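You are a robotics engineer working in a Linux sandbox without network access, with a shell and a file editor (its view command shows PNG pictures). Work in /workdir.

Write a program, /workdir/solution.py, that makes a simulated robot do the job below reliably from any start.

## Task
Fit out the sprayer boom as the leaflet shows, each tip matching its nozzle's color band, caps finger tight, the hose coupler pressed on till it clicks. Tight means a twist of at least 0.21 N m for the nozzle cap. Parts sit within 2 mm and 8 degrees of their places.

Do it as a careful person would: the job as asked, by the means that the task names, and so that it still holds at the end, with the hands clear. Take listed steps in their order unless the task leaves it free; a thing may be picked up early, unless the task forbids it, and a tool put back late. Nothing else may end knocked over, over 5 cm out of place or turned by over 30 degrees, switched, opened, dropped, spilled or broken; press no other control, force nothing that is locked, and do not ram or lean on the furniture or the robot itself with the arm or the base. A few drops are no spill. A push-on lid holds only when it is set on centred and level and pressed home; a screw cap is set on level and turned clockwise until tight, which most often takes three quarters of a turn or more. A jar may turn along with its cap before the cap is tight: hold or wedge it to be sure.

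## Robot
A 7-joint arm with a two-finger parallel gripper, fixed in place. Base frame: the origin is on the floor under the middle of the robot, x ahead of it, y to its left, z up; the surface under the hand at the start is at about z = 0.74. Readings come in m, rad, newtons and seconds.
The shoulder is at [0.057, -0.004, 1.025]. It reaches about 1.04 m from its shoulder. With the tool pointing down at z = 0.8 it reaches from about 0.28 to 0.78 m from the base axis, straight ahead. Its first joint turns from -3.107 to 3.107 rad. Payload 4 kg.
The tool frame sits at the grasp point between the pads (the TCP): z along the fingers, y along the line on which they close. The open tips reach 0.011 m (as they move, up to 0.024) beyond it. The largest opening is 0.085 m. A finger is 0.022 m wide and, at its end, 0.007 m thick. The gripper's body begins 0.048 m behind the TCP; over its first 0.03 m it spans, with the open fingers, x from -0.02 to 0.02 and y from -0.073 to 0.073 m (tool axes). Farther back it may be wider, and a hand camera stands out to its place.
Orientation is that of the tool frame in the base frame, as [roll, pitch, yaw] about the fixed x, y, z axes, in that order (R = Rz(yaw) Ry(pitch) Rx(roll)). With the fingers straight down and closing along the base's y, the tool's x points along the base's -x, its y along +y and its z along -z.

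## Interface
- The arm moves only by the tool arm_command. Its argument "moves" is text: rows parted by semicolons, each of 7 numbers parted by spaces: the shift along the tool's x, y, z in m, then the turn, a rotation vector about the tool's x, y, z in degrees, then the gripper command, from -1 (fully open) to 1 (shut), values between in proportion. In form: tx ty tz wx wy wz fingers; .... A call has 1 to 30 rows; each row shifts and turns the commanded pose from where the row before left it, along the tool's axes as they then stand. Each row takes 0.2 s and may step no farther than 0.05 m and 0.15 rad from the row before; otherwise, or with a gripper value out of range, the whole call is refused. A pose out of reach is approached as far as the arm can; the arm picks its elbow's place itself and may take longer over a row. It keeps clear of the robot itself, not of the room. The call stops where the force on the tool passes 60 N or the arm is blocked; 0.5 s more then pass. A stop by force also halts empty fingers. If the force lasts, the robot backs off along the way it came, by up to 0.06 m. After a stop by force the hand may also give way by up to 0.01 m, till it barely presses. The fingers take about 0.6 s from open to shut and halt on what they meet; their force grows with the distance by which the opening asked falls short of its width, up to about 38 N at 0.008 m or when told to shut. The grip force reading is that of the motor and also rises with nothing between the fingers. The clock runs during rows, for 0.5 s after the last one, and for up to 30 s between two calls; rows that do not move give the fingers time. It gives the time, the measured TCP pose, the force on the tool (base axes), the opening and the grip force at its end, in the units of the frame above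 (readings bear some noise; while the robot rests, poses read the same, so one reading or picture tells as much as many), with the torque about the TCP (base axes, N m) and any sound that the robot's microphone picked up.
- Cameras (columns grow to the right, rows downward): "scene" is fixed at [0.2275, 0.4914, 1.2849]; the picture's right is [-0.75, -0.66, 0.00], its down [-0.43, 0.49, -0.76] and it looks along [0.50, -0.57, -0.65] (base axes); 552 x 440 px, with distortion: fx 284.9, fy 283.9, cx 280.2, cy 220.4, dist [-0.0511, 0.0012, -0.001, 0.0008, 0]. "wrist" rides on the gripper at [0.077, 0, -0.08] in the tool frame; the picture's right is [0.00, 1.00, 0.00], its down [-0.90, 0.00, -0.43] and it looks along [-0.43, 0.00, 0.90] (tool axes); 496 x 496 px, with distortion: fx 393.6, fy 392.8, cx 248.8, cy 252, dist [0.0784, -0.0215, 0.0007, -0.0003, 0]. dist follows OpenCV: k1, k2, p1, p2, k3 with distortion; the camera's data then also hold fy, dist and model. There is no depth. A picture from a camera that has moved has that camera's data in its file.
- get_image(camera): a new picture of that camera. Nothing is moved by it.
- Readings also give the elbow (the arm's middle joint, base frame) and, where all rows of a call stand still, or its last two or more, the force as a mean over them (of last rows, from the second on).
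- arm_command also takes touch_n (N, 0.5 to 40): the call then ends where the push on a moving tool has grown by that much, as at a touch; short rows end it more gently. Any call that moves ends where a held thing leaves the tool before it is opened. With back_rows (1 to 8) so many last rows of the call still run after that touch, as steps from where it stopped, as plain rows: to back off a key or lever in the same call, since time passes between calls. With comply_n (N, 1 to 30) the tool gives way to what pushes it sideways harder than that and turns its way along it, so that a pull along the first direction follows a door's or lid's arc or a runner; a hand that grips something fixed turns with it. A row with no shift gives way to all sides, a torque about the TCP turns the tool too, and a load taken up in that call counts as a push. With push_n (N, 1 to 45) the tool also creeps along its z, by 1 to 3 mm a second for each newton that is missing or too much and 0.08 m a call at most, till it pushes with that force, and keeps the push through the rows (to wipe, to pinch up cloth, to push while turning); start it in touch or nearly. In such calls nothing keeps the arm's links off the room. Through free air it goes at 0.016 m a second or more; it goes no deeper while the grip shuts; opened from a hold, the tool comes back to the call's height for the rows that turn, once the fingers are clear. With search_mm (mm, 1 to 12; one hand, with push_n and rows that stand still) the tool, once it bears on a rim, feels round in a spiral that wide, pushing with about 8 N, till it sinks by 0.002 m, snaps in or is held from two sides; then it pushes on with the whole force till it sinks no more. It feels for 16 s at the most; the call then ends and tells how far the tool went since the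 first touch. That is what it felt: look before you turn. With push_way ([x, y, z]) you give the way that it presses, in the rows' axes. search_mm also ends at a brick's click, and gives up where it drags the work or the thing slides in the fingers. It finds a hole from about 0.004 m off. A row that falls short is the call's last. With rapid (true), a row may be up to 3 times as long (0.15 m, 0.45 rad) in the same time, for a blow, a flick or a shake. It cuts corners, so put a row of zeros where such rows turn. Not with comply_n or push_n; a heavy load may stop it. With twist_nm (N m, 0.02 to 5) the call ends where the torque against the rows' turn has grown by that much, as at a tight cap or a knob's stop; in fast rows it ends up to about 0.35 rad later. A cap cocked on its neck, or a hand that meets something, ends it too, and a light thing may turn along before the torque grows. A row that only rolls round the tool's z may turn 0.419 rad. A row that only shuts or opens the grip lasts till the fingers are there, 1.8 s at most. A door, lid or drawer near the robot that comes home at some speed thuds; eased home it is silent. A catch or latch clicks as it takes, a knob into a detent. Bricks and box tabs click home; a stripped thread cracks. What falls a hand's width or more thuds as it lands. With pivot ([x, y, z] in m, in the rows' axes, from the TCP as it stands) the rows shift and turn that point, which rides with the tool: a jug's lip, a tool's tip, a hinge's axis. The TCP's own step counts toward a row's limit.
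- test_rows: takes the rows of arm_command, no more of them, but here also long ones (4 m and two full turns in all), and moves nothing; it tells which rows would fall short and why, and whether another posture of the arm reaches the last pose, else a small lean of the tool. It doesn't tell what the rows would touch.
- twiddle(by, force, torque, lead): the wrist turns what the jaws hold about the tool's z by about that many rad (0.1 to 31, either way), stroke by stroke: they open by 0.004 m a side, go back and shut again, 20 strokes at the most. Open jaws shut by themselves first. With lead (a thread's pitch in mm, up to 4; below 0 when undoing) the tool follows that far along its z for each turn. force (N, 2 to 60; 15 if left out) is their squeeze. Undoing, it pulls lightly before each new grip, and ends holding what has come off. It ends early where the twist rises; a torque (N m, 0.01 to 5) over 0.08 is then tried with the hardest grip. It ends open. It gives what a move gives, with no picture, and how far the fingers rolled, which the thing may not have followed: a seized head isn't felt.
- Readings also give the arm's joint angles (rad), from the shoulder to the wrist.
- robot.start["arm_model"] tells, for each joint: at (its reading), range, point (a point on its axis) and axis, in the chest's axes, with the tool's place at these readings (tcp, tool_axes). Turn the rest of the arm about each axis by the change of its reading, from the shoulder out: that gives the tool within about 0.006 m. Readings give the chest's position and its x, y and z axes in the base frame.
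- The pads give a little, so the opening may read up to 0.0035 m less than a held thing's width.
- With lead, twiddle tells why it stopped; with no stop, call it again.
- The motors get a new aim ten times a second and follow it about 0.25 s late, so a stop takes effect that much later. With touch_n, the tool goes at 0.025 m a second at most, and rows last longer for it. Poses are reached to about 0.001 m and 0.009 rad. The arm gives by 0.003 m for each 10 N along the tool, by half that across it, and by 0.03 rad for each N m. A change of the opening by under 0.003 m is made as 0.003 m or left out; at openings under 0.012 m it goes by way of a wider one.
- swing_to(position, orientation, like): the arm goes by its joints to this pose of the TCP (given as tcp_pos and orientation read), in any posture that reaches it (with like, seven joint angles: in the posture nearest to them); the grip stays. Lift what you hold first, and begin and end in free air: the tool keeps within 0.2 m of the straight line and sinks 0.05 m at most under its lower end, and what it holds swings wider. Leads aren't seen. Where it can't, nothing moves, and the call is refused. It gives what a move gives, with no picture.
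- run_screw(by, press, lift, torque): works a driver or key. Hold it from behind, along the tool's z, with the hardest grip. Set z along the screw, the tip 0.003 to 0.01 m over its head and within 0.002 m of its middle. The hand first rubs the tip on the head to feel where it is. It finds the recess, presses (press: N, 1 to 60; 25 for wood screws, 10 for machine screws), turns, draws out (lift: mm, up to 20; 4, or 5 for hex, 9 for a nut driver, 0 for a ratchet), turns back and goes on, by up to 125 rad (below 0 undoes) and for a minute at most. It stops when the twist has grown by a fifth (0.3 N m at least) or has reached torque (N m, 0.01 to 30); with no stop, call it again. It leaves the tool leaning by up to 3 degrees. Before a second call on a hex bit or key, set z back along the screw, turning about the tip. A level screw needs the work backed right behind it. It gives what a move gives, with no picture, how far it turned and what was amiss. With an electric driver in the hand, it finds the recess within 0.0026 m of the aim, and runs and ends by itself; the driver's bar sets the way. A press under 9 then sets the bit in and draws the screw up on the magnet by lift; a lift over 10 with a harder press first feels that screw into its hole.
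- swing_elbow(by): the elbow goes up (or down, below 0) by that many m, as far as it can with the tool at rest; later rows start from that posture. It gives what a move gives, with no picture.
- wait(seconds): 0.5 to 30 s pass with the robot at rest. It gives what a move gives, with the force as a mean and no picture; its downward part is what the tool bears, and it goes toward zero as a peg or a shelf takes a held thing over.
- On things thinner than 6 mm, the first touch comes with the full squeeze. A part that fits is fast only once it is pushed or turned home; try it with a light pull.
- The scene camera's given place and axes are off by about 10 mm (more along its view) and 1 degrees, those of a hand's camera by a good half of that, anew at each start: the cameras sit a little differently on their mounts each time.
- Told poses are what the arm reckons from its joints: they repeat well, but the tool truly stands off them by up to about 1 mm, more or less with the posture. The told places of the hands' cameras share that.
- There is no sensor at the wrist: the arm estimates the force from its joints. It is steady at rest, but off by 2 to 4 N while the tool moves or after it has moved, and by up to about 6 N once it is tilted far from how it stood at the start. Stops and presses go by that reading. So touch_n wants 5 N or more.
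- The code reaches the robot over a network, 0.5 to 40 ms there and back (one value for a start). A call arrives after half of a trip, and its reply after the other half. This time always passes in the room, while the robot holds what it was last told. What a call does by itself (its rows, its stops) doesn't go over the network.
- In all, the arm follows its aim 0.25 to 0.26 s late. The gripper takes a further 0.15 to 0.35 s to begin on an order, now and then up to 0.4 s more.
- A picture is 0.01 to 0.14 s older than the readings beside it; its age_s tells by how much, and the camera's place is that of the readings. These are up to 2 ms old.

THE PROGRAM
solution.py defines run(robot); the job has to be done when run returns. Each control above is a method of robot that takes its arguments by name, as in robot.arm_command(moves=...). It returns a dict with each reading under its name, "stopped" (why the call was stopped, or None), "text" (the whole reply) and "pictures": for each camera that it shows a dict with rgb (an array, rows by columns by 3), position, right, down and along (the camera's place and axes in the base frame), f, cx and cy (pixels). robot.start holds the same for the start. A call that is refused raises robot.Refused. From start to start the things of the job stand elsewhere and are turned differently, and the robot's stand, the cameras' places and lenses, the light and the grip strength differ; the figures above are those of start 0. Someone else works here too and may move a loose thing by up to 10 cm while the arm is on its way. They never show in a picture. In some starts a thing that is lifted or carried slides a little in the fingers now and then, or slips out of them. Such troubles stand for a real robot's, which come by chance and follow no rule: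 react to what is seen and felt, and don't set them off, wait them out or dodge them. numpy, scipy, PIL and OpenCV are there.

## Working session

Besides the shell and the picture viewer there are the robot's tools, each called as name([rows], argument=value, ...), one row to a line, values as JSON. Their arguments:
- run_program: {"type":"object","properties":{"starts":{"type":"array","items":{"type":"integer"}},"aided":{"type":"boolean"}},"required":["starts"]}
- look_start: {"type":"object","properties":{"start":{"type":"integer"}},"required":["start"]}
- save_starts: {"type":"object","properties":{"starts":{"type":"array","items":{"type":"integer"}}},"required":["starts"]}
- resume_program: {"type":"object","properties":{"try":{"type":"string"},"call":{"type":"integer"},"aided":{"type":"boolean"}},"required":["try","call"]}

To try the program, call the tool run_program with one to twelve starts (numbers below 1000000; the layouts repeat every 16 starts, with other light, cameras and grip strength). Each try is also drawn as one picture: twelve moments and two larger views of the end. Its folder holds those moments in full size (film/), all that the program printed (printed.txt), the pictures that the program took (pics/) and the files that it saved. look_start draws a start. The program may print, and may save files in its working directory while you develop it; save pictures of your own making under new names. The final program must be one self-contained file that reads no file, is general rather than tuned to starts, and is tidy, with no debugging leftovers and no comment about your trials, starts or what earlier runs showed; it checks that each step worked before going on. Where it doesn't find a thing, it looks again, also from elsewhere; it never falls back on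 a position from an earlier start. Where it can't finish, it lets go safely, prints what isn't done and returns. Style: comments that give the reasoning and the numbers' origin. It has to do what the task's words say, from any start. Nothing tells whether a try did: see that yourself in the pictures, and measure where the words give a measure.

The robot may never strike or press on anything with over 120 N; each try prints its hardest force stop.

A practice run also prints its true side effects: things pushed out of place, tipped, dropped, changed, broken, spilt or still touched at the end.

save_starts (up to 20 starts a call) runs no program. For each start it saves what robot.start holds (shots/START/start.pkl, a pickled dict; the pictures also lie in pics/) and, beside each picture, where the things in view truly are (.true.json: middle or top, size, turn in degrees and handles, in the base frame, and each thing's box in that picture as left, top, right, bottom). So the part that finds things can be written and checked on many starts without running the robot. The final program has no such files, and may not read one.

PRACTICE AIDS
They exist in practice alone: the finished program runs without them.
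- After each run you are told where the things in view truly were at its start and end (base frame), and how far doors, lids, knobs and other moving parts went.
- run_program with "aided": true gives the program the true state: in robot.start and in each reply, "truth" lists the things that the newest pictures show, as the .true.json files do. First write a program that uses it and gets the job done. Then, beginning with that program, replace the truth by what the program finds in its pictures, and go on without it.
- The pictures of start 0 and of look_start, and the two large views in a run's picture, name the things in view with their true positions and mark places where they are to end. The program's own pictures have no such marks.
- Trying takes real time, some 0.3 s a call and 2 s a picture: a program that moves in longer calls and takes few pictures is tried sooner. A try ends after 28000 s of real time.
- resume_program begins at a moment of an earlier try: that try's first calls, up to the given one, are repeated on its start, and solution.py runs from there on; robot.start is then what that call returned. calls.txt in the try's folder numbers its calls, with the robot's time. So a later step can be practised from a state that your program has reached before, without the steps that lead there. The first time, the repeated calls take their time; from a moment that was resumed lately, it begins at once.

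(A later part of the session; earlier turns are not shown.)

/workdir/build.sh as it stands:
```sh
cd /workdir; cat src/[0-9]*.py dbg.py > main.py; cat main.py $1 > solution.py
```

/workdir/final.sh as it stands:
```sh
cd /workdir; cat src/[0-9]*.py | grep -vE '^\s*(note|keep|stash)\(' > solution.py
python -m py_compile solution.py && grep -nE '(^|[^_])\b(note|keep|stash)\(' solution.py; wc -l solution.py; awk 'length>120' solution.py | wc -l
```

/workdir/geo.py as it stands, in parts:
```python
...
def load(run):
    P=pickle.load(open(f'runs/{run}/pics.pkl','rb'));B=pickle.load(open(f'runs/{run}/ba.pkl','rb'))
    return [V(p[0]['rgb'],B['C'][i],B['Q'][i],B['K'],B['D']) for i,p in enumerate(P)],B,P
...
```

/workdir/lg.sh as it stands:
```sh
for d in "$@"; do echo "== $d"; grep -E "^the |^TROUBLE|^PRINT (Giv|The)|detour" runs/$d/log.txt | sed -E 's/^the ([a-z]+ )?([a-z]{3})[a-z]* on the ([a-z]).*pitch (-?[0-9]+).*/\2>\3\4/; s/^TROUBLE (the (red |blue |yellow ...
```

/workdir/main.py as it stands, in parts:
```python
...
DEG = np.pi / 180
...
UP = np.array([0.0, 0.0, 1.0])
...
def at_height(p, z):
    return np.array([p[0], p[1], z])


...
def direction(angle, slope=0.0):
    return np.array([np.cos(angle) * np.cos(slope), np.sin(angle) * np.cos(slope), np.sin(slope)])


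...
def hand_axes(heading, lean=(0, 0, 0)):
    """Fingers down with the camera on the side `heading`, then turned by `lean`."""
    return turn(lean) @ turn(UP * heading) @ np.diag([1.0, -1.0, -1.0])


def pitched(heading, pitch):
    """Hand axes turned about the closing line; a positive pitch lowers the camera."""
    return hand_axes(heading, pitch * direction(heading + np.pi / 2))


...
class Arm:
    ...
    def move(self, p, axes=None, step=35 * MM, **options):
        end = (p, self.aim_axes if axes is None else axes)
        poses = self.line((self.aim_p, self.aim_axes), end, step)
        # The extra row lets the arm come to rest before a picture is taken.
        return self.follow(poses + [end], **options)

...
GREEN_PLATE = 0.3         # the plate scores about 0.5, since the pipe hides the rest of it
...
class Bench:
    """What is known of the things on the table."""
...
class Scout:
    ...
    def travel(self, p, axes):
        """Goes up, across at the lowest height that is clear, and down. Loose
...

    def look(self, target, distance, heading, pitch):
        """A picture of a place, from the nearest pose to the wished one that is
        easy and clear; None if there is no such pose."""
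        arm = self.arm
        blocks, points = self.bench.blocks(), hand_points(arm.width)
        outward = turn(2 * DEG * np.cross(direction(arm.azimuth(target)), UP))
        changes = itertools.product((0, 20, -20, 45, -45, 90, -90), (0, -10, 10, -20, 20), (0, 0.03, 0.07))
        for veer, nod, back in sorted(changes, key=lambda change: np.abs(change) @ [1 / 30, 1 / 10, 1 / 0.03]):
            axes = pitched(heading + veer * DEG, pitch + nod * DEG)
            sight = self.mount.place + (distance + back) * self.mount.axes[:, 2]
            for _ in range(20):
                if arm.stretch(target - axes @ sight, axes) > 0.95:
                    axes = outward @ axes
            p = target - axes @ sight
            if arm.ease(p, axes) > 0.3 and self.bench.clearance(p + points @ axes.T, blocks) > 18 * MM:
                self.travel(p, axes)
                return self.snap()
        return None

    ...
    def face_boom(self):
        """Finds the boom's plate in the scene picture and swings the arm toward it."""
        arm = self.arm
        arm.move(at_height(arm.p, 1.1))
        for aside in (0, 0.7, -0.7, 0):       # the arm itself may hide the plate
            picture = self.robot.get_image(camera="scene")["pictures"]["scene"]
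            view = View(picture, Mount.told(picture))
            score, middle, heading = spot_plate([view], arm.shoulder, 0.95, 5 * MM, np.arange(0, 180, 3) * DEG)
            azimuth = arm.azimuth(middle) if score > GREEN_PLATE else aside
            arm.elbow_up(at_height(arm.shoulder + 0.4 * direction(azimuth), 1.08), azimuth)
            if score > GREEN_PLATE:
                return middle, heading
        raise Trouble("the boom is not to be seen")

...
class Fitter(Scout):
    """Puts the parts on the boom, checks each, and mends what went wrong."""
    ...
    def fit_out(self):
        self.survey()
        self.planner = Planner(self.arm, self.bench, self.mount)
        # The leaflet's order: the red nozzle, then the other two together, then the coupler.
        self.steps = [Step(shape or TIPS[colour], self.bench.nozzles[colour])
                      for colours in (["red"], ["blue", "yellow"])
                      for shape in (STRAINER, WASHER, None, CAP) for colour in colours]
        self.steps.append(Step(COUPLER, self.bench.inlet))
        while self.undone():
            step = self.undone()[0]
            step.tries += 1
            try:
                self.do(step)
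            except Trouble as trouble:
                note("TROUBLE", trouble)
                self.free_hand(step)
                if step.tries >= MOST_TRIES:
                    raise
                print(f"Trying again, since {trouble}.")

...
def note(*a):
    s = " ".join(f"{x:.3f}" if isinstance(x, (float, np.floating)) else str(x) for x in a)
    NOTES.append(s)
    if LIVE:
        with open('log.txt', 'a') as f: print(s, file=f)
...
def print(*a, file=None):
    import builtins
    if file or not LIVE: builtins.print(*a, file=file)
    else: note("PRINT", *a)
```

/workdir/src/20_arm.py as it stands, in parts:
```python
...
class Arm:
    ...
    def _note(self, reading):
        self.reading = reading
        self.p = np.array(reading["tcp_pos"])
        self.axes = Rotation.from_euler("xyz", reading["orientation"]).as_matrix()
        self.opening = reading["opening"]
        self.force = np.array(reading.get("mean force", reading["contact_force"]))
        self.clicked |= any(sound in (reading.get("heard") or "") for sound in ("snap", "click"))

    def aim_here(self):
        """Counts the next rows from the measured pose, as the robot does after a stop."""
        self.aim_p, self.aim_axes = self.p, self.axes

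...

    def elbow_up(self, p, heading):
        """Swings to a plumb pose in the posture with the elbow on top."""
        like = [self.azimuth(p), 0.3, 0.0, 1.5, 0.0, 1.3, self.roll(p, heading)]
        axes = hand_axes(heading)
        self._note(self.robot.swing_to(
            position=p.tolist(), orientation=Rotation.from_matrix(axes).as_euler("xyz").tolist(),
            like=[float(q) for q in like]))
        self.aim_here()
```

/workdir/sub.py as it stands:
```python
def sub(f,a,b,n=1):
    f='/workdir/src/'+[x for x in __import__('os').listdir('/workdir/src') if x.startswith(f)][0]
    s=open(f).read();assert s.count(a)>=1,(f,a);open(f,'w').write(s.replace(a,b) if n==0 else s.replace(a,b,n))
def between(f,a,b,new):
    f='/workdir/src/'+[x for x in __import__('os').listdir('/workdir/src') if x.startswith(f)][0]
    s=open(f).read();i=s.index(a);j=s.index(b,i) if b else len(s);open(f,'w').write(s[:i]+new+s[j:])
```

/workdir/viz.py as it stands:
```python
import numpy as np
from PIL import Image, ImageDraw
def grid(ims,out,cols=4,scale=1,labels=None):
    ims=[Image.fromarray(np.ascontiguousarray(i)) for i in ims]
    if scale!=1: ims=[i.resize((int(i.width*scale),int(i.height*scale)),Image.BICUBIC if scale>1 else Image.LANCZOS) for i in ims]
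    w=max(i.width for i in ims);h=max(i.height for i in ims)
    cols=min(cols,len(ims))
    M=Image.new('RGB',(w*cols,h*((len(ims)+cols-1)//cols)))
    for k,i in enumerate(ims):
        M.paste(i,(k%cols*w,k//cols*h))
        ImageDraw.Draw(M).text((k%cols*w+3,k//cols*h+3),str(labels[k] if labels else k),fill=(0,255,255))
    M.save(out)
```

```bash
cd /workdir; grep -n -B6 -m1 "STOP None" runs/062_start720/log.txt | cut -c1-330; grep "STOP None" runs/062_start720/log.txt | sed -n '2,3p' | cut -c1-330; for n in 713 718 719 717; do echo == $n; grep -E "find .* (0\.[6-9][0-9][0-9]|0\.5[5-9][0-9]|1.000) \[|cannot be taken$" runs/062_start$n/log.txt | grep -B2 "cannot be taken" | grep find | awk '{k=substr($3,1,5) substr($4,1,4)} !s[k]++' | cut -c1-110 | head -8; done
```

```text
259-find blue tip [0.3915 0.2998 0.7459] 0.954 [-0.8671  0.4364 -0.24  ]
260-find blue tip [0.3912 0.2996 0.7459] 0.918 [-0.8653  0.4281 -0.2607]
261- detour -70.000 0.000 0.195 3.024 [ 0.4485 -0.102   0.7436] [0.2113 0.366  0.9063]
262-  relocate 187 blue tip 0.855 [ 0.6966 -0.4007  0.    ]
263-   settle 2 [ 0.1886  0.0848 -0.1787]
264-  opening 17.100 19.500 [-0.1798 -0.042  -0.2638]
265:  STOP None  [ 0.4444 -0.1101  0.9057] [-0.7 -1.7  1. ] [0.386, 1.337, 1.995, 1.857, 1.936, -2.051, -3.06]
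  STOP None  [ 0.4411 -0.1114  0.9249] [-0.9 -1.3  0.7] [0.386, 1.293, 2.012, 1.843, 1.972, -2.056, -3.056]
  STOP None  [ 0.4413 -0.1113  0.925 ] [-0.6 -1.5  0.8] [0.387, 1.293, 2.012, 1.843, 1.972, -2.056, -3.056]
== 713
find washer [0.7157 0.13   0.7459] 0.991 [0. 0. 1.]
find washer [0.7166 0.1297 0.7459] 0.988 [0. 0. 1.]
== 718
find washer [ 0.784  -0.2961  0.7455] 0.973 [0. 0. 1.]
== 719
find strainer [ 0.5262 -0.0417  0.7555] 0.959 [-0.51    0.8495  0.1349]
find strainer [0.754  0.2994 0.7465] 0.573 [0.9958 0.0193 0.0892]
find strainer [0.736  0.2994 0.7555] 0.938 [-0.9801  0.135   0.1453]
find washer [ 0.7372 -0.0436  0.7465] 0.988 [0. 0. 1.]
== 717
find strainer [0.5064 0.3152 0.7456] 0.628 [-0.8096  0.5709  0.1366]
find strainer [0.4914 0.3242 0.7546] 0.717 [-0.8716  0.476   0.1174]
find strainer [0.719  0.0622 0.7636] 0.645 [-0.1453  0.9811  0.1276]
find strainer [0.719  0.0442 0.7546] 0.759 [-0.1689  0.9764  0.1343]
find strainer [0.7168 0.0594 0.7636] 0.840 [-0.1752  0.975   0.1366]
```

```bash
cd /workdir && python - <<'E'
from data import *
k=pickle.load(open('runs/062_start720/kept.pkl','rb'))[0]
for i in list(range(160,len(k))): print(i,np.array(k[i]['q']),k[i]['p'],k[i]['axes'][:,2],k[i]['who'][0]) if i<190 and i>170 else 0
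for n in sorted(os.listdir('runs')):
    if n[:3] in ('061','062'):
        k=pickle.load(open(f'runs/{n}/kept.pkl','rb'))[0];q=np.array([x['q'] for x in k]);print(n,'q3',q[:,2].min(),q[:,2].max(),'q5',q[:,4].min(),q[:,4].max(),'q6',q[:,5].min())
E
```

```text
171 [-0.12  0.67 -0.17  1.61  0.13  0.88 -0.12] [ 0.56 -0.01  0.85] [-0. -0. -1.] look
172 [-0.41  0.69 -0.69  1.65  0.51  0.99  1.45] [0.54 0.01 0.87] [ 0.  0. -1.] look
173 [-0.58  0.63 -0.37  2.18 -1.64  0.21 -0.67] [ 0.53 -0.02  0.82] [ 0.46  0.28 -0.84] take
174 [ 0.23  0.56  0.21  1.6   0.12  0.97 -1.54] [ 0.55 -0.02  0.91] [ 0.04 -0.21 -0.98] look
175 [-0.4   0.51 -0.46  1.76  0.17  0.74  0.4 ] [ 0.55 -0.    0.91] [ 0.18  0.1  -0.98] look
176 [-0.59  0.85 -0.95  1.4   0.51  1.34  2.06] [ 0.54 -0.01  0.91] [-0.16  0.14 -0.98] look
177 [ 0.15  0.58  0.33  1.68 -0.23  0.92 -2.2 ] [ 0.53 -0.03  0.87] [ 0.  0. -1.] look
178 [-0.14  0.65 -0.17  1.53  0.13  0.97 -0.61] [ 0.57 -0.02  0.87] [-0. -0. -1.] look
179 [-0.39  0.71 -0.68  1.61  0.5   1.01  0.93] [0.55 0.01 0.87] [-0. -0. -1.] look
180 [-0.04  0.56 -0.08  2.    0.37  0.32 -0.58] [ 0.54 -0.01  0.82] [ 0.28 -0.06 -0.96] take
181 [ 0.63  0.47 -0.02  1.75  0.01  0.93 -1.84] [0.41 0.27 0.9 ] [-0. -0. -1.] look
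182 [ 0.43  0.62 -0.52  1.58  0.34  1.03 -0.3 ] [0.42 0.33 0.9 ] [ 0. -0. -1.] look
183 [ 0.16  0.69 -1.06  1.77  0.68  1.09  1.2 ] [0.35 0.31 0.9 ] [-0.  0. -1.] look
184 [ 0.62  0.59 -0.14  1.77  0.11  0.79 -1.47] [0.4  0.3  0.84] [-0.  0. -1.] look
185 [ 0.32  0.69 -0.68  1.77  0.55  0.88  0.01] [0.39 0.31 0.85] [ 0.  0. -1.] look
186 [ 0.07  0.88 -1.14  1.81  0.92  1.08  1.62] [0.38 0.3  0.84] [ 0.  0. -1.] look
187 [ 0.7   0.83 -0.69  1.95  1.29  1.19  0.48] [0.39 0.3  0.82] [ 0.52 -0.25 -0.82] take
188 [ 1.04  1.13  1.52  1.95  1.97 -1.37 -1.71] [0.47 0.09 0.82] [ 0.   -0.01 -1.  ] take
189 [ 0.88  1.14  1.53  1.98  1.95 -1.36 -1.94] [0.47 0.02 0.82] [ 0.01  0.   -1.  ] take
061_start1000 q3 -0.757 0.953 q5 -1.607 0.536 q6 0.173
061_start1001 q3 -1.587 0.789 q5 -0.724 1.372 q6 0.49
061_start1002 q3 -0.463 0.965 q5 -0.724 0.412 q6 0.419
061_start1003 q3 -0.632 0.866 q5 -1.168 0.435 q6 0.04
061_start1004 q3 0.01 1.129 q5 -1.377 0.18 q6 0.469
061_start1005 q3 -0.45 0.597 q5 -0.646 0.803 q6 0.6
061_start1006 q3 -0.049 1.155 q5 -0.611 0.225 q6 0.63
061_start1007 q3 -0.545 0.876 q5 -0.684 0.709 q6 0.447
061_start1008 q3 -0.469 0.923 q5 -0.745 1.009 q6 0.471
061_start1009 q3 -0.394 0.995 q5 -0.632 0.641 q6 0.033
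061_start1010 q3 -0.654 0.983 q5 -0.656 0.867 q6 0.543
061_start1011 q3 -0.26 0.922 q5 -0.634 0.499 q6 -0.093
062_start713 q3 -1.709 0.717 q5 -0.681 1.45 q6 0.534
062_start717 q3 -1.801 0.654 q5 -0.63 1.614 q6 0.634
062_start718 q3 -1.365 0.661 q5 -1.012 1.45 q6 0.147
062_start719 q3 -1.721 0.904 q5 -0.688 1.716 q6 0.309
062_start720 q3 -1.136 1.861 q5 -1.639 2.025 q6 -1.632
062_start724 q3 -1.244 1.105 q5 -1.065 1.346 q6 0.442
```

```bash
cd /workdir && python - <<'E'
from sub import *
between('20','    def elbow_up(self, p, heading):','',"""    def perch(self, azimuth):
        \"\"\"A place in free air, higher than all that stands on the bench.\"\"\"
        return at_height(self.shoulder + 0.4 * direction(azimuth), 1.08)

    def elbow_up(self, azimuth):
        \"\"\"Swings to a plumb pose at the perch, in the posture with the elbow on top.\"\"\"
        self._note(self.robot.swing_to(
            position=self.perch(azimuth).tolist(),
            orientation=Rotation.from_matrix(hand_axes(azimuth)).as_euler("xyz").tolist(),
            like=[float(azimuth), 0.3, 0.0, 1.5, 0.0, 1.3, 0.0]))
        self.aim_here()

""")
sub('65','''            azimuth = arm.azimuth(middle) if score > GREEN_PLATE else aside
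            arm.elbow_up(at_height(arm.shoulder + 0.4 * direction(azimuth), 1.08), azimuth)
''','''            arm.elbow_up(arm.azimuth(middle) if score > GREEN_PLATE else aside)
''')
sub('65','''    def look(self, target''','''    def unwind(self):
        """A wrist that has passed through straight and bends the other way
        lacks the range that the plans count on, so it is swung back."""
        arm = self.arm
        if arm.reading["joint angles"][5] < -0.3:
            azimuth = arm.azimuth(arm.p)
            with contextlib.suppress(Trouble, self.robot.Refused):
                self.travel(arm.perch(azimuth), hand_axes(azimuth))
                arm.elbow_up(azimuth)

    def look(self, target''')
sub('70','''            step.tries += 1
            try:
''','''            step.tries += 1
            self.unwind()
            try:
''')
E
grep -n "get_image" runs/062_start720/calls.txt | sed -n '188,192p' | cut -c1-100; awk 'NR>=735 && NR<=775' runs/062_start720/calls.txt | cut -c1-70 | head -0; head -3 runs/062_start720/calls.txt | cut -c1-200; tail -c 300 src/20_arm.py | cat -A | tail -4; head -3 src/30_view.py
```

```text
701:701 1677.2 s get_image
703:703 1684.3 s get_image
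728:728 1731.5 s get_image
754:754 1771.5 s get_image
832:832 1975.8 s get_image
1 0.9 s arm_command
2 0.9 s get_image
3 10.2 s swing_to
            orientation=Rotation.from_matrix(hand_axes(azimuth)).as_euler("xyz").tolist(),$
            like=[float(azimuth), 0.3, 0.0, 1.5, 0.0, 1.3, 0.0]))$
        self.aim_here()$
$

# ---------------------------------------------------------------- pictures
```

```bash
cd /workdir && python - <<'E'
import re
f='src/20_arm.py';s=open(f).read().rstrip('\n')+'\n';open(f,'w').write(s)
f='src/30_view.py';s=open(f).read().lstrip('\n');open(f,'w').write('\n\n'+s)
import pickle,numpy as np
st=pickle.load(open('shots/0/start.pkl','rb'));k=pickle.load(open('runs/062_start720/kept.pkl','rb'))[0][188]['bench']
am={a:np.array(b).tolist() for a,b in st['arm_model'].items()}
open('exp_unwind.py','w').write(f'''
def run(robot):
    if "arm_model" not in robot.start: robot.start["arm_model"] = {am!r}
    F = Fitter(robot); arm = F.arm
    F.bench = Bench(np.array({k['middle'].tolist()}), np.pi / 2, arm.shoulder)
    note("q", arm.reading["joint angles"], arm.p)
    F.unwind()
    note("q", arm.reading["joint angles"], arm.p)
''')
E
sh build.sh exp_unwind.py
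```

```text
(no output)
```

resume_program(try="062_start720", call=728, aided=true)

```text
start 720: the program ran to its end; ended at 1735 s after 2 calls; force stops 0; side effects: sb seal2 on the floor; picture: runs/063_start720/film.png
truly, at the start (base frame, m): nozzle strainer middle [0.416, 0.317, 0.756], turned -97.0 degrees; red spray tip middle [0.446, 0.166, 0.748], turned 163.0 degrees; nozzle strainer middle [0.505, 0.018, 0.756], turned -42.0 degrees; yellow spray tip middle [0.466, 0.094, 0.748], turned -65.0 degrees; nozzle strainer middle [0.5, 0.455, 0.756], turned -38.0 degrees; blue spray tip middle [0.518, 0.076, 0.748], turned 118.0 degrees; nozzle cap middle [0.423, -0.03, 0.748], turned -149.0 degrees; nozzle cap middle [0.336, 0.036, 0.748], turned 30.0 degrees; nozzle cap middle [0.364, -0.036, 0.748], turned -162.0 degrees; hose coupler middle [0.402, 0.051, 0.755], turned -171.0 degrees
truly, at the end (base frame, m): red spray tip middle [0.682, 0.291, 0.748], turned -160.0 degrees; nozzle strainer middle [0.501, 0.014, 0.747], turned 42.0 degrees; sealing washer middle [0.59, -0.089, 0.824], turned -96.0 degrees; yellow spray tip middle [0.466, 0.094, 0.748], turned -65.0 degrees; blue spray tip middle [0.443, -0.109, 0.748], turned 27.0 degrees; nozzle cap middle [0.469, 0.021, 0.748], turned -138.0 degrees; nozzle cap middle [0.336, 0.036, 0.748], turned 30.0 degrees; nozzle cap middle [0.59, 0.29, 0.824], turned -124.0 degrees; hose coupler middle [0.402, 0.051, 0.755], turned -171.0 degrees; nozzle rack middle [0.514, 0.305, 0.756], turned -94.0 degrees; leaflet middle [0.768, 0.02, 0.873], turned -82.0 degrees
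```

```bash
cd /workdir && cp cand_062.py solution.py; cat runs/063_start720/log.txt; tail -4 runs/063_start720/calls.txt; tail -c 400 runs/063_start720/printed.txt
```

```text
q [1.045, 1.134, 1.522, 1.951, 1.967, -1.367, -1.705] [0.4655 0.0945 0.8193]
q [1.15, 0.747, 1.845, 1.538, 2.402, -1.778, -2.316] [0.4488 0.0905 1.0809]
726 1724.7 s arm_command
727 1731.4 s arm_command
728 1731.5 s get_image
729 1735.0 s arm_command
```

```bash
cd /workdir && python - <<'E'
s=open('exp_unwind.py').read()
s+='''    az = arm.azimuth(arm.p)
    for lean in (0, 25, 50, 70):
        axes = pitched(az, -lean * DEG)
        ok = arm.move(arm.perch(az) + 0.2 * np.sin(lean * DEG) * direction(az) + lean / 1000 * UP, axes)
        note("lean", lean, ok, arm.reading["joint angles"], arm.p, axes[:, 2])
        try:
            arm.elbow_up(az); note("q", arm.reading["joint angles"], arm.p)
            if arm.reading["joint angles"][5] > 0: break
        except robot.Refused as e: note(e)
'''
open('exp_unwind2.py','w').write(s)
E
sh build.sh exp_unwind2.py
```

```text
(no output)
```

resume_program(try="062_start720", call=728, aided=true)

```text
start 720: the program ran to its end; ended at 1749 s after 6 calls; force stops 0; side effects: sb seal2 on the floor; picture: runs/064_start720/film.png
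truly, at the start (base frame, m): nozzle strainer middle [0.416, 0.317, 0.756], turned -97.0 degrees; red spray tip middle [0.446, 0.166, 0.748], turned 163.0 degrees; nozzle strainer middle [0.505, 0.018, 0.756], turned -42.0 degrees; yellow spray tip middle [0.466, 0.094, 0.748], turned -65.0 degrees; nozzle strainer middle [0.5, 0.455, 0.756], turned -38.0 degrees; blue spray tip middle [0.518, 0.076, 0.748], turned 118.0 degrees; nozzle cap middle [0.423, -0.03, 0.748], turned -149.0 degrees; nozzle cap middle [0.336, 0.036, 0.748], turned 30.0 degrees; nozzle cap middle [0.364, -0.036, 0.748], turned -162.0 degrees; hose coupler middle [0.402, 0.051, 0.755], turned -171.0 degrees
truly, at the end (base frame, m): red spray tip middle [0.682, 0.291, 0.748], turned -160.0 degrees; nozzle strainer middle [0.501, 0.014, 0.747], turned 42.0 degrees; sealing washer middle [0.59, -0.089, 0.824], turned -96.0 degrees; yellow spray tip middle [0.466, 0.094, 0.748], turned -65.0 degrees; blue spray tip middle [0.443, -0.109, 0.748], turned 27.0 degrees; nozzle cap middle [0.469, 0.021, 0.748], turned -138.0 degrees; nozzle cap middle [0.336, 0.036, 0.748], turned 30.0 degrees; nozzle cap middle [0.59, 0.29, 0.824], turned -124.0 degrees; hose coupler middle [0.402, 0.051, 0.755], turned -171.0 degrees; nozzle rack middle [0.514, 0.305, 0.756], turned -94.0 degrees; leaflet middle [0.768, 0.02, 0.873], turned -82.0 degrees
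```

```bash
cd /workdir && cp cand_062.py solution.py; cat runs/064_start720/log.txt
```

```text
q [1.045, 1.134, 1.522, 1.951, 1.967, -1.367, -1.705] [0.4653 0.0949 0.8192]
q [1.152, 0.747, 1.845, 1.538, 2.402, -1.778, -2.316] [0.449  0.0905 1.0808]
lean 0 True [1.15, 0.747, 1.845, 1.539, 2.403, -1.777, -2.314] [0.4491 0.0895 1.0807] [ 0.  0. -1.]
it found no way there; nothing moved
lean 25 True [1.272, 0.723, 1.957, 1.674, 2.135, -1.463, -2.265] [0.5318 0.109  1.1054] [ 0.4116  0.0958 -0.9063]
q [0.201, 0.213, -0.038, 1.506, 0.014, 1.421, -0.012] [0.4491 0.0908 1.08  ]
```

```bash
cd /workdir && python - <<'E'
from sub import *
between('65','    def unwind(self):','    def look(self, target','''    def unwind(self):
        """A wrist that has passed through straight and bends the other way lacks
        the range that the plans count on, so it is swung back. Leaning the hand
        outward first straightens the wrist, which keeps the swing narrow."""
        arm = self.arm
        azimuth = arm.azimuth(arm.p)
        for lean in (25 * DEG, 50 * DEG):
            if arm.reading["joint angles"][5] < -0.3:
                axes = pitched(azimuth, -lean)
                with contextlib.suppress(Trouble, self.robot.Refused):
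                    self.travel(arm.perch(azimuth) + 0.2 * (axes[:, 2] + UP), axes)
                    arm.elbow_up(azimuth)

''')
E
sh final.sh; cp solution.py cand_065.py; sh build.sh exp_unwind.py
```

```text
1870 solution.py
0
```

resume_program(try="062_start720", call=728, aided=true)

```text
start 720: the program ran to its end; ended at 1745 s after 2 calls; force stops 0; side effects: sb seal2 on the floor; picture: runs/065_start720/film.png
truly, at the start (base frame, m): nozzle strainer middle [0.416, 0.317, 0.756], turned -97.0 degrees; red spray tip middle [0.446, 0.166, 0.748], turned 163.0 degrees; nozzle strainer middle [0.505, 0.018, 0.756], turned -42.0 degrees; yellow spray tip middle [0.466, 0.094, 0.748], turned -65.0 degrees; nozzle strainer middle [0.5, 0.455, 0.756], turned -38.0 degrees; blue spray tip middle [0.518, 0.076, 0.748], turned 118.0 degrees; nozzle cap middle [0.423, -0.03, 0.748], turned -149.0 degrees; nozzle cap middle [0.336, 0.036, 0.748], turned 30.0 degrees; nozzle cap middle [0.364, -0.036, 0.748], turned -162.0 degrees; hose coupler middle [0.402, 0.051, 0.755], turned -171.0 degrees
truly, at the end (base frame, m): red spray tip middle [0.682, 0.291, 0.748], turned -160.0 degrees; nozzle strainer middle [0.501, 0.014, 0.747], turned 42.0 degrees; sealing washer middle [0.59, -0.089, 0.824], turned -96.0 degrees; yellow spray tip middle [0.466, 0.094, 0.748], turned -65.0 degrees; blue spray tip middle [0.443, -0.109, 0.748], turned 27.0 degrees; nozzle cap middle [0.469, 0.021, 0.748], turned -138.0 degrees; nozzle cap middle [0.336, 0.036, 0.748], turned 30.0 degrees; nozzle cap middle [0.59, 0.29, 0.824], turned -124.0 degrees; hose coupler middle [0.402, 0.051, 0.755], turned -171.0 degrees; nozzle rack middle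 [0.514, 0.305, 0.756], turned -94.0 degrees; leaflet middle [0.768, 0.02, 0.873], turned -82.0 degrees
```

```bash
cd /workdir && cat runs/065_start720/log.txt; sh build.sh
```

```text
q [1.045, 1.134, 1.522, 1.951, 1.967, -1.367, -1.705] [0.4653 0.0949 0.8192]
q [0.232, 0.213, 0.007, 1.506, -0.002, 1.422, 0.007] [0.4491 0.0913 1.0798]
```

run_program(starts=[1012,1013,1014,1015,1016,1017,1018,1019,1020,1021,1022,1023])

```text
start 1012: the program ran to its end; ended at 1406 s after 674 calls; force stops 0; side effects: none; picture: runs/066_start1012/film.png
truly, at the start (base frame, m): nozzle strainer middle [0.554, 0.267, 0.756], turned -104.0 degrees; sealing washer middle [0.642, 0.169, 0.769], turned -82.0 degrees; red spray tip middle [0.558, -0.131, 0.748], turned 177.0 degrees; nozzle strainer middle [0.536, 0.229, 0.756], turned 52.0 degrees; sealing washer middle [0.648, 0.129, 0.769], turned -82.0 degrees; yellow spray tip middle [0.552, 0.0, 0.748], turned -42.0 degrees; nozzle strainer middle [0.71, 0.013, 0.764], turned 9.0 degrees; sealing washer middle [0.654, 0.09, 0.769], turned -82.0 degrees; blue spray tip middle [0.501, -0.28, 0.748], turned 148.0 degrees; nozzle cap middle [0.567, -0.255, 0.748], turned 9.0 degrees; nozzle cap middle [0.601, -0.055, 0.748], turned 6.0 degrees; nozzle cap middle [0.661, -0.047, 0.748], turned 116.0 degrees; hose coupler middle [0.581, -0.195, 0.755], turned 155.0 degrees; nozzle rack middle [0.639, 0.188, 0.756], turned -82.0 degrees
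truly, at the end (base frame, m): sealing washer middle [0.731, 0.217, 0.75], turned -28.0 degrees; red spray tip middle [0.74, 0.24, 0.834], turned -153.0 degrees; nozzle strainer middle [0.74, -0.14, 0.806], turned 17.0 degrees; yellow spray tip middle [0.552, 0.0, 0.748], turned -42.0 degrees; nozzle strainer middle [0.74, 0.05, 0.806], turned 1.0 degrees; sealing washer middle [0.74, -0.139, 0.824], turned -55.0 degrees; blue spray tip middle [0.501, -0.28, 0.748], turned 148.0 degrees; nozzle cap middle [0.567, -0.255, 0.748], turned 9.0 degrees; nozzle cap middle [0.74, 0.24, 0.824], turned -49.0 degrees; nozzle cap middle [0.661, -0.047, 0.748], turned 116.0 degrees; hose coupler middle [0.581, -0.195, 0.755], turned 155.0 degrees; nozzle rack middle [0.639, 0.188, 0.756], turned -82.0 degrees; leaflet middle [0.987, 0.111, 0.873], turned -79.0 degrees

start 1013: the program ran to its end; ended at 1321 s after 651 calls; force stops 1, the hardest at 60 N; side effects: none; picture: runs/066_start1013/film.png
truly, at the start (base frame, m): nozzle strainer middle [0.627, 0.032, 0.756], turned -167.0 degrees; sealing washer middle [0.566, 0.215, 0.769], turned -92.0 degrees; red spray tip middle [0.524, -0.247, 0.748], turned -144.0 degrees; nozzle strainer middle [0.481, 0.289, 0.756], turned 90.0 degrees; sealing washer middle [0.565, 0.175, 0.769], turned -92.0 degrees; yellow spray tip middle [0.625, 0.096, 0.748], turned 45.0 degrees; nozzle strainer middle [0.444, 0.196, 0.756], turned 19.0 degrees; sealing washer middle [0.563, 0.135, 0.769], turned -92.0 degrees; blue spray tip middle [0.455, 0.124, 0.748], turned -82.0 degrees; nozzle cap middle [0.47, -0.093, 0.748], turned -145.0 degrees; nozzle cap middle [0.636, 0.182, 0.748], turned 141.0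 degrees; nozzle cap middle [0.602, -0.201, 0.748], turned 79.0 degrees; hose coupler middle [0.552, 0.007, 0.755], turned -136.0 degrees; nozzle rack middle [0.567, 0.235, 0.756], turned -92.0 degrees
truly, at the end (base frame, m): red spray tip middle [0.69, 0.241, 0.834], turned -116.0 degrees; nozzle strainer middle [0.689, -0.14, 0.806], turned 0.0 degrees; sealing washer middle [0.69, -0.14, 0.824], turned -157.0 degrees; yellow spray tip middle [0.625, 0.096, 0.748], turned 45.0 degrees; nozzle strainer middle [0.69, 0.05, 0.806], turned 3.0 degrees; blue spray tip middle [0.455, 0.124, 0.748], turned -82.0 degrees; nozzle cap middle [0.69, 0.24, 0.824], turned -175.0 degrees; nozzle cap middle [0.636, 0.182, 0.748], turned 141.0 degrees; nozzle cap middle [0.602, -0.201, 0.748], turned 79.0 degrees; hose coupler middle [0.552, 0.007, 0.755], turned -136.0 degrees; nozzle rack middle [0.567, 0.235, 0.756], turned -93.0 degrees; leaflet middle [0.926, 0.062, 0.873], turned -79.0 degrees

start 1014: the program ran to its end; ended at 1102 s after 477 calls; force stops 0; side effects: none; picture: runs/066_start1014/film.png
truly, at the start (base frame, m): nozzle strainer middle [0.555, 0.542, 0.756], turned -102.0 degrees; red spray tip middle [0.501, 0.111, 0.748], turned -137.0 degrees; nozzle strainer middle [0.404, 0.277, 0.756], turned 123.0 degrees; yellow spray tip middle [0.398, 0.073, 0.748], turned 98.0 degrees; nozzle strainer middle [0.448, 0.257, 0.756], turned 102.0 degrees; blue spray tip middle [0.447, 0.079, 0.748], turned 65.0 degrees; nozzle cap middle [0.594, -0.116, 0.748], turned -117.0 degrees; nozzle cap middle [0.416, -0.007, 0.748], turned 25.0 degrees; nozzle cap middle [0.463, 0.175, 0.748], turned -114.0 degrees; hose coupler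 middle [0.491, -0.086, 0.755], turned 43.0 degrees; bump knob middle [0.46, -0.37, 0.751], turned -90.0 degrees
truly, at the end (base frame, m): red spray tip middle [0.64, 0.39, 0.834], turned -124.0 degrees; yellow spray tip middle [0.64, 0.2, 0.834], turned 96.0 degrees; blue spray tip middle [0.64, 0.01, 0.834], turned 47.0 degrees; nozzle cap middle [0.64, 0.2, 0.824], turned -142.0 degrees; nozzle cap middle [0.64, 0.01, 0.824], turned -5.0 degrees; nozzle cap middle [0.64, 0.39, 0.824], turned -179.0 degrees; hose coupler middle [0.64, 0.105, 0.821], turned 150.0 degrees; nozzle rack middle [0.519, 0.36, 0.756], turned -82.0 degrees; leaflet middle [0.845, 0.126, 0.873], turned -105.0 degrees

start 1015: the program ran to its end; ended at 1179 s after 496 calls; force stops 0; side effects: none; picture: runs/066_start1015/film.png
truly, at the start (base frame, m): nozzle strainer middle [0.6, 0.328, 0.756], turned -162.0 degrees; sealing washer middle [0.511, 0.223, 0.769], turned -72.0 degrees; red spray tip middle [0.544, -0.158, 0.748], turned -126.0 degrees; nozzle strainer middle [0.716, 0.445, 0.756], turned -129.0 degrees; sealing washer middle [0.523, 0.185, 0.769], turned -72.0 degrees; yellow spray tip middle [0.51, -0.03, 0.748], turned 10.0 degrees; nozzle strainer middle [0.599, 0.431, 0.756], turned 176.0 degrees; sealing washer middle [0.536, 0.147, 0.769], turned -72.0 degrees; blue spray tip middle [0.506, 0.011, 0.748], turned -99.0 degrees; nozzle cap middle [0.607, 0.093, 0.748], turned 122.0 degrees; nozzle cap middle [0.551, 0.016, 0.748], turned -10.0 degrees; nozzle cap middle [0.594, -0.073, 0.748], turned 75.0 degrees; hose coupler middle [0.49, -0.084, 0.755], turned 98.0 degrees; nozzle rack middle [0.505, 0.242, 0.756], turned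 -72.0 degrees
truly, at the end (base frame, m): red spray tip middle [0.69, 0.341, 0.834], turned -85.0 degrees; yellow spray tip middle [0.69, 0.15, 0.834], turned -34.0 degrees; blue spray tip middle [0.69, -0.04, 0.834], turned -69.0 degrees; nozzle cap middle [0.69, 0.34, 0.824], turned 76.0 degrees; nozzle cap middle [0.69, 0.15, 0.824], turned -86.0 degrees; nozzle cap middle [0.69, -0.04, 0.824], turned 20.0 degrees; hose coupler middle [0.69, 0.055, 0.821], turned 143.0 degrees; nozzle rack middle [0.505, 0.242, 0.756], turned -72.0 degrees; leaflet middle [0.875, 0.23, 0.873], turned -94.0 degrees

start 1016: the program ran to its end; ended at 1153 s after 484 calls; force stops 0; side effects: none; picture: runs/066_start1016/film.png
truly, at the start (base frame, m): nozzle strainer middle [0.598, 0.331, 0.756], turned 125.0 degrees; red spray tip middle [0.435, -0.009, 0.748], turned -44.0 degrees; nozzle strainer middle [0.434, 0.406, 0.756], turned -22.0 degrees; yellow spray tip middle [0.461, 0.207, 0.748], turned 108.0 degrees; nozzle strainer middle [0.61, 0.252, 0.764], turned -30.0 degrees; nozzle cap middle [0.547, -0.002, 0.748], turned -1.0 degrees; nozzle cap middle [0.457, 0.278, 0.748], turned -133.0 degrees; nozzle cap middle [0.502, -0.08, 0.748], turned -128.0 degrees; hose coupler middle [0.544, 0.104, 0.755], turned -131.0 degrees
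truly, at the end (base frame, m): red spray tip middle [0.64, 0.441, 0.834], turned -8.0 degrees; yellow spray tip middle [0.64, 0.25, 0.834], turned 95.0 degrees; blue spray tip middle [0.64, 0.06, 0.834], turned -2.0 degrees; nozzle cap middle [0.64, 0.06, 0.824], turned -72.0 degrees; nozzle cap middle [0.64, 0.25, 0.824], turned 127.0 degrees; nozzle cap middle [0.64, 0.44, 0.824], turned -176.0 degrees; hose coupler middle [0.64, 0.155, 0.821], turned 111.0 degrees; nozzle rack middle [0.52, 0.42, 0.756], turned -90.0 degrees; leaflet middle [0.863, 0.255, 0.873], turned -83.0 degrees

start 1017: the program ran to its end; ended at 1140 s after 481 calls; force stops 0; side effects: none; picture: runs/066_start1017/film.png
truly, at the start (base frame, m): nozzle strainer middle [0.523, 0.491, 0.756], turned 142.0 degrees; sealing washer middle [0.464, 0.361, 0.769], turned -89.0 degrees; red spray tip middle [0.362, 0.079, 0.748], turned -131.0 degrees; nozzle strainer middle [0.488, 0.138, 0.756], turned -76.0 degrees; sealing washer middle [0.465, 0.321, 0.769], turned -89.0 degrees; yellow spray tip middle [0.525, 0.353, 0.748], turned 170.0 degrees; nozzle strainer middle [0.388, 0.452, 0.756], turned 52.0 degrees; sealing washer middle [0.465, 0.281, 0.769], turned -89.0 degrees; blue spray tip middle [0.659, 0.233, 0.748], turned -44.0 degrees; nozzle cap middle [0.448, 0.089, 0.748], turned -67.0 degrees; nozzle cap middle [0.458, 0.002, 0.748], turned -31.0 degrees; nozzle cap middle [0.379, 0.003, 0.748], turned 90.0 degrees; hose coupler middle [0.356, 0.317, 0.755], turned -95.0 degrees
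truly, at the end (base frame, m): red spray tip middle [0.589, 0.39, 0.834], turned -117.0 degrees; yellow spray tip middle [0.59, 0.2, 0.834], turned 0.0 degrees; nozzle cap middle [0.59, 0.39, 0.824], turned -91.0 degrees; nozzle cap middle [0.59, 0.2, 0.824], turned -55.0 degrees; nozzle cap middle [0.59, 0.01, 0.824], turned 15.0 degrees; hose coupler middle [0.59, 0.105, 0.821], turned -45.0 degrees; leaflet middle [0.827, 0.112, 0.873], turned -97.0 degrees; nozzle rack middle [0.464, 0.381, 0.756], turned -89.0 degrees

start 1018: the program ran to its end; ended at 1501 s after 612 calls; force stops 0; side effects: none; picture: runs/066_start1018/film.png
truly, at the start (base frame, m): sealing washer middle [0.476, 0.251, 0.769], turned -85.0 degrees; red spray tip middle [0.356, -0.052, 0.748], turned 98.0 degrees; nozzle strainer middle [0.352, 0.254, 0.756], turned -26.0 degrees; sealing washer middle [0.479, 0.211, 0.769], turned -85.0 degrees; yellow spray tip middle [0.487, 0.076, 0.748], turned 158.0 degrees; nozzle strainer middle [0.373, 0.194, 0.756], turned 74.0 degrees; sealing washer middle [0.483, 0.172, 0.769], turned -85.0 degrees; nozzle cap middle [0.36, 0.06, 0.748], turned -177.0 degrees; nozzle cap middle [0.613, -0.147, 0.748], turned -142.0 degrees; nozzle cap middle [0.436, -0.164, 0.748], turned 144.0 degrees; hose coupler middle [0.488, -0.025, 0.755], turned 36.0 degrees; nozzle rack middle [0.474, 0.271, 0.756], turned -85.0 degrees
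truly, at the end (base frame, m): red spray tip middle [0.59, 0.34, 0.834], turned 136.0 degrees; yellow spray tip middle [0.59, 0.15, 0.834], turned 163.0 degrees; blue spray tip middle [0.59, -0.04, 0.834], turned -29.0 degrees; nozzle cap middle [0.59, 0.34, 0.824], turned 126.0 degrees; nozzle cap middle [0.59, 0.15, 0.824], turned -176.0 degrees; nozzle cap middle [0.59, -0.04, 0.824], turned 82.0 degrees; hose coupler middle [0.59, 0.055, 0.821], turned 90.0 degrees; nozzle rack middle [0.474, 0.271, 0.756], turned -85.0 degrees; leaflet middle [0.809, 0.271, 0.873], turned -92.0 degrees

start 1019: the program ran to its end; ended at 1102 s after 483 calls; force stops 0; side effects: none; picture: runs/066_start1019/film.png
truly, at the start (base frame, m): yellow spray tip middle [0.554, -0.005, 0.748], turned 151.0 degrees; nozzle strainer middle [0.654, 0.139, 0.756], turned -46.0 degrees; blue spray tip middle [0.535, 0.062, 0.748], turned 131.0 degrees; nozzle cap middle [0.671, -0.053, 0.748], turned -167.0 degrees; nozzle cap middle [0.527, 0.307, 0.748], turned 45.0 degrees; nozzle cap middle [0.511, 0.127, 0.748], turned 122.0 degrees; hose coupler middle [0.637, 0.196, 0.755], turned -95.0 degrees; bump knob middle [0.56, -0.37, 0.751], turned -90.0 degrees
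truly, at the end (base frame, m): red spray tip middle [0.74, 0.39, 0.834], turned 29.0 degrees; yellow spray tip middle [0.74, 0.2, 0.834], turned 163.0 degrees; blue spray tip middle [0.74, 0.01, 0.834], turned 117.0 degrees; nozzle cap middle [0.74, 0.2, 0.824], turned 142.0 degrees; nozzle cap middle [0.74, 0.01, 0.824], turned -64.0 degrees; nozzle cap middle [0.74, 0.39, 0.824], turned 47.0 degrees; hose coupler middle [0.74, 0.105, 0.821], turned -126.0 degrees; nozzle rack middle [0.631, 0.387, 0.756], turned -87.0 degrees; leaflet middle [0.958, 0.202, 0.873], turned -107.0 degrees

start 1020: the program ran to its end; ended at 1084 s after 471 calls; force stops 0; side effects: none; picture: runs/066_start1020/film.png
truly, at the start (base frame, m): nozzle strainer middle [0.387, -0.39, 0.756], turned 154.0 degrees; sealing washer middle [0.323, -0.473, 0.769], turned 179.0 degrees; red spray tip middle [0.232, -0.413, 0.748], turned -160.0 degrees; nozzle strainer middle [0.267, -0.571, 0.764], turned 163.0 degrees; sealing washer middle [0.283, -0.472, 0.769], turned 179.0 degrees; yellow spray tip middle [-0.045, -0.459, 0.748], turned 39.0 degrees; nozzle strainer middle [0.271, -0.534, 0.756], turned -75.0 degrees; sealing washer middle [0.243, -0.472, 0.769], turned 179.0 degrees; blue spray tip middle [0.314, -0.342, 0.748], turned -26.0 degrees; nozzle cap middle [0.319, -0.538, 0.748], turned 175.0 degrees; nozzle cap middle [0.157, -0.498, 0.748], turned 80.0 degrees; nozzle cap middle [0.218, -0.362, 0.748], turned 141.0 degrees; hose coupler middle [0.08, -0.433, 0.755], turned 18.0 degrees; leaflet middle [0.098, -0.78, 0.873], turned 170.0 degrees
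truly, at the end (base frame, m): red spray tip middle [0.39, -0.59, 0.834], turned -163.0 degrees; yellow spray tip middle [0.2, -0.591, 0.834], turned 51.0 degrees; blue spray tip middle [0.01, -0.591, 0.834], turned -80.0 degrees; nozzle cap middle [0.2, -0.59, 0.824], turned 124.0 degrees; nozzle cap middle [0.01, -0.59, 0.824], turned 53.0 degrees; nozzle cap middle [0.39, -0.59, 0.824], turned 89.0 degrees; hose coupler middle [0.105, -0.59, 0.821], turned 145.0 degrees; nozzle rack middle [0.343, -0.474, 0.756], turned 179.0 degrees; leaflet middle [0.098, -0.78, 0.873], turned 170.0 degrees

start 1021: the program ran to its end; ended at 1150 s after 496 calls; force stops 0; side effects: none; picture: runs/066_start1021/film.png
truly, at the start (base frame, m): nozzle strainer middle [0.446, 0.415, 0.756], turned 168.0 degrees; sealing washer middle [0.57, 0.25, 0.769], turned -90.0 degrees; red spray tip middle [0.576, 0.116, 0.748], turned -145.0 degrees; nozzle strainer middle [0.768, 0.157, 0.756], turned -27.0 degrees; sealing washer middle [0.57, 0.21, 0.769], turned -90.0 degrees; yellow spray tip middle [0.465, 0.191, 0.748], turned -83.0 degrees; nozzle strainer middle [0.666, 0.42, 0.756], turned -131.0 degrees; sealing washer middle [0.57, 0.17, 0.769], turned -90.0 degrees; blue spray tip middle [0.594, 0.024, 0.748], turned 32.0 degrees; nozzle cap middle [0.634, 0.214, 0.748], turned -163.0 degrees; nozzle cap middle [0.605, -0.031, 0.748], turned -164.0 degrees; nozzle cap middle [0.533, -0.035, 0.748], turned -172.0 degrees; hose coupler middle [0.624, -0.173, 0.755], turned -94.0 degrees
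truly, at the end (base frame, m): red spray tip middle [0.69, 0.29, 0.834], turned 161.0 degrees; yellow spray tip middle [0.69, 0.1, 0.834], turned -113.0 degrees; blue spray tip middle [0.69, -0.09, 0.834], turned 18.0 degrees; nozzle cap middle [0.69, 0.1, 0.824], turned 136.0 degrees; nozzle cap middle [0.69, -0.09, 0.824], turned 138.0 degrees; nozzle cap middle [0.69, 0.29, 0.824], turned 162.0 degrees; hose coupler middle [0.69, 0.005, 0.821], turned 126.0 degrees; nozzle rack middle [0.57, 0.27, 0.756], turned -90.0 degrees; leaflet middle [0.91, 0.113, 0.873], turned -89.0 degrees

start 1022: the program ran to its end; ended at 1272 s after 559 calls; force stops 0; side effects: none; picture: runs/066_start1022/film.png
truly, at the start (base frame, m): nozzle strainer middle [0.457, 0.311, 0.756], turned -115.0 degrees; sealing washer middle [0.571, 0.247, 0.769], turned -85.0 degrees; red spray tip middle [0.528, -0.259, 0.748], turned 55.0 degrees; nozzle strainer middle [0.635, 0.237, 0.756], turned -35.0 degrees; sealing washer middle [0.574, 0.207, 0.769], turned -85.0 degrees; yellow spray tip middle [0.466, 0.253, 0.748], turned 69.0 degrees; nozzle strainer middle [0.62, -0.048, 0.756], turned -172.0 degrees; sealing washer middle [0.577, 0.167, 0.769], turned -85.0 degrees; blue spray tip middle [0.572, 0.035, 0.748], turned -27.0 degrees; nozzle cap middle [0.477, -0.112, 0.748], turned 103.0 degrees; nozzle cap middle [0.506, 0.022, 0.748], turned 1.0 degrees; nozzle cap middle [0.542, -0.047, 0.748], turned 103.0 degrees; hose coupler middle [0.477, -0.047, 0.755], turned 9.0 degrees
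truly, at the end (base frame, m): red spray tip middle [0.69, 0.29, 0.834], turned 100.0 degrees; yellow spray tip middle [0.69, 0.1, 0.834], turned 29.0 degrees; blue spray tip middle [0.69, -0.09, 0.834], turned -51.0 degrees; nozzle cap middle [0.69, 0.1, 0.824], turned 78.0 degrees; nozzle cap middle [0.69, -0.09, 0.824], turned -108.0 degrees; nozzle cap middle [0.69, 0.29, 0.824], turned 38.0 degrees; hose coupler middle [0.69, 0.005, 0.821], turned -109.0 degrees; nozzle rack middle [0.569, 0.267, 0.756], turned -85.0 degrees; leaflet middle [0.906, 0.155, 0.873], turned -90.0 degrees

start 1023: the program ran to its end; ended at 1320 s after 555 calls; force stops 0; side effects: none; picture: runs/066_start1023/film.png
truly, at the start (base frame, m): nozzle strainer middle [0.604, -0.024, 0.756], turned 31.0 degrees; sealing washer middle [0.554, 0.325, 0.769], turned -93.0 degrees; red spray tip middle [0.49, -0.098, 0.748], turned 53.0 degrees; nozzle strainer middle [0.452, 0.367, 0.756], turned 53.0 degrees; sealing washer middle [0.552, 0.285, 0.769], turned -93.0 degrees; yellow spray tip middle [0.566, 0.069, 0.748], turned -85.0 degrees; nozzle strainer middle [0.561, 0.183, 0.756], turned 69.0 degrees; sealing washer middle [0.549, 0.245, 0.769], turned -93.0 degrees; blue spray tip middle [0.604, 0.029, 0.748], turned -42.0 degrees; nozzle cap middle [0.598, 0.12, 0.748], turned -66.0 degrees; nozzle cap middle [0.468, 0.258, 0.748], turned -16.0 degrees; nozzle cap middle [0.489, 0.047, 0.748], turned -125.0 degrees; hose coupler middle [0.621, -0.148, 0.755], turned -23.0 degrees; nozzle rack middle [0.555, 0.345, 0.756], turned -93.0 degrees
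truly, at the end (base frame, m): red spray tip middle [0.69, 0.34, 0.834], turned 82.0 degrees; yellow spray tip middle [0.69, 0.15, 0.834], turned -90.0 degrees; blue spray tip middle [0.69, -0.04, 0.834], turned -69.0 degrees; nozzle cap middle [0.69, 0.15, 0.824], turned -91.0 degrees; nozzle cap middle [0.69, -0.04, 0.824], turned -123.0 degrees; nozzle cap middle [0.69, 0.34, 0.824], turned 175.0 degrees; hose coupler middle [0.69, 0.055, 0.821], turned 117.0 degrees; leaflet middle [0.887, 0.148, 0.873], turned -90.0 degrees; nozzle rack middle [0.555, 0.345, 0.756], turned -93.0 degrees
```

```bash
cd /workdir && cp cand_065.py solution.py; sh lg.sh $(ls runs | grep ^066) | grep -v '^$'
```

```text
== 066_start1012
str>r-10 was>r-10 !nudged !notin was>r-10 tip>r-10 cap>r-10 str>b-5 str>y-5 was>b-5 2x!NOGRIP 2x!UNSEEN PRINT Giving up, since UNSEEN.  
== 066_start1013
str>r-5 was>r-5 !nudged !askew det was>r0 tip>r-5 cap>r-5 str>b0 str>y0 was>b0 !nudged !notin was>b0 3x!UNSEEN PRINT Giving up, since UNSEEN.  
== 066_start1014
str>r-5 was>r-5 tip>r-10 cap>r-10 str>b0 str>y-10 was>b0 was>y0 tip>b0 tip>y0 cap>b0 cap>y0 cou>i50 DONE 
== 066_start1015
str>r-10 was>r-10 tip>r-10 cap>r-10 !slid cap>r-10 str>b-5 str>y-20 was>b0 !noseat was>y0 tip>b0 tip>y0 cap>b0 cap>y0 cou>i45 !did not come up cou>i45 DONE 
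== 066_start1016
str>r-10 was>r-10 tip>r-15 cap>r-15 !moved cap>r-15 str>b0 str>y-10 was>b0 was>y0 tip>b5 tip>y0 cap>b0 cap>y0 cou>i-55 DONE 
== 066_start1017
str>r0 was>r0 tip>r0 cap>r0 str>b0 str>y0 was>b0 was>y0 tip>b0 tip>y0 cap>b0 cap>y0 det cou>i45 DONE 
== 066_start1018
str>r0 was>r0 !nudged !notin 2xdet was>r0 tip>r0 cap>r0 str>b0 str>y10 was>b0 was>y0 tip>b0 tip>y0 cap>b0 cap>y0 det cou>i-55 DONE 
== 066_start1019
str>r-25 was>r-20 tip>r-15 cap>r-20 str>b-5 str>y-15 was>b-5 was>y-10 tip>b-5 tip>y-10 cap>b-5 cap>y-10 cou>i45 DONE 
== 066_start1020
str>r-5 was>r-5 tip>r-5 cap>r-5 str>b0 str>y-5 was>b0 was>y0 tip>b0 tip>y0 cap>b0 cap>y0 cou>i45 DONE 
== 066_start1021
str>r-5 was>r-5 tip>r-5 cap>r-5 str>b-10 str>y-15 was>b0 was>y0 tip>b0 !slid tip>b0 tip>y0 cap>b0 cap>y0 cou>i45 DONE 
== 066_start1022
str>r-5 was>r-5 tip>r-5 cap>r-5 str>b0 str>y0 was>b0 !nudged !notin was>b0 was>y0 tip>b0 tip>y0 cap>b0 cap>y0 cou>i-55 DONE 
== 066_start1023
str>r-10 was>r-10 !nudged tip>r-10 cap>r-10 str>b0 str>y0 was>b0 was>y0 tip>b0 tip>y0 cap>b0 cap>y0 det cou>i45 DONE 
```

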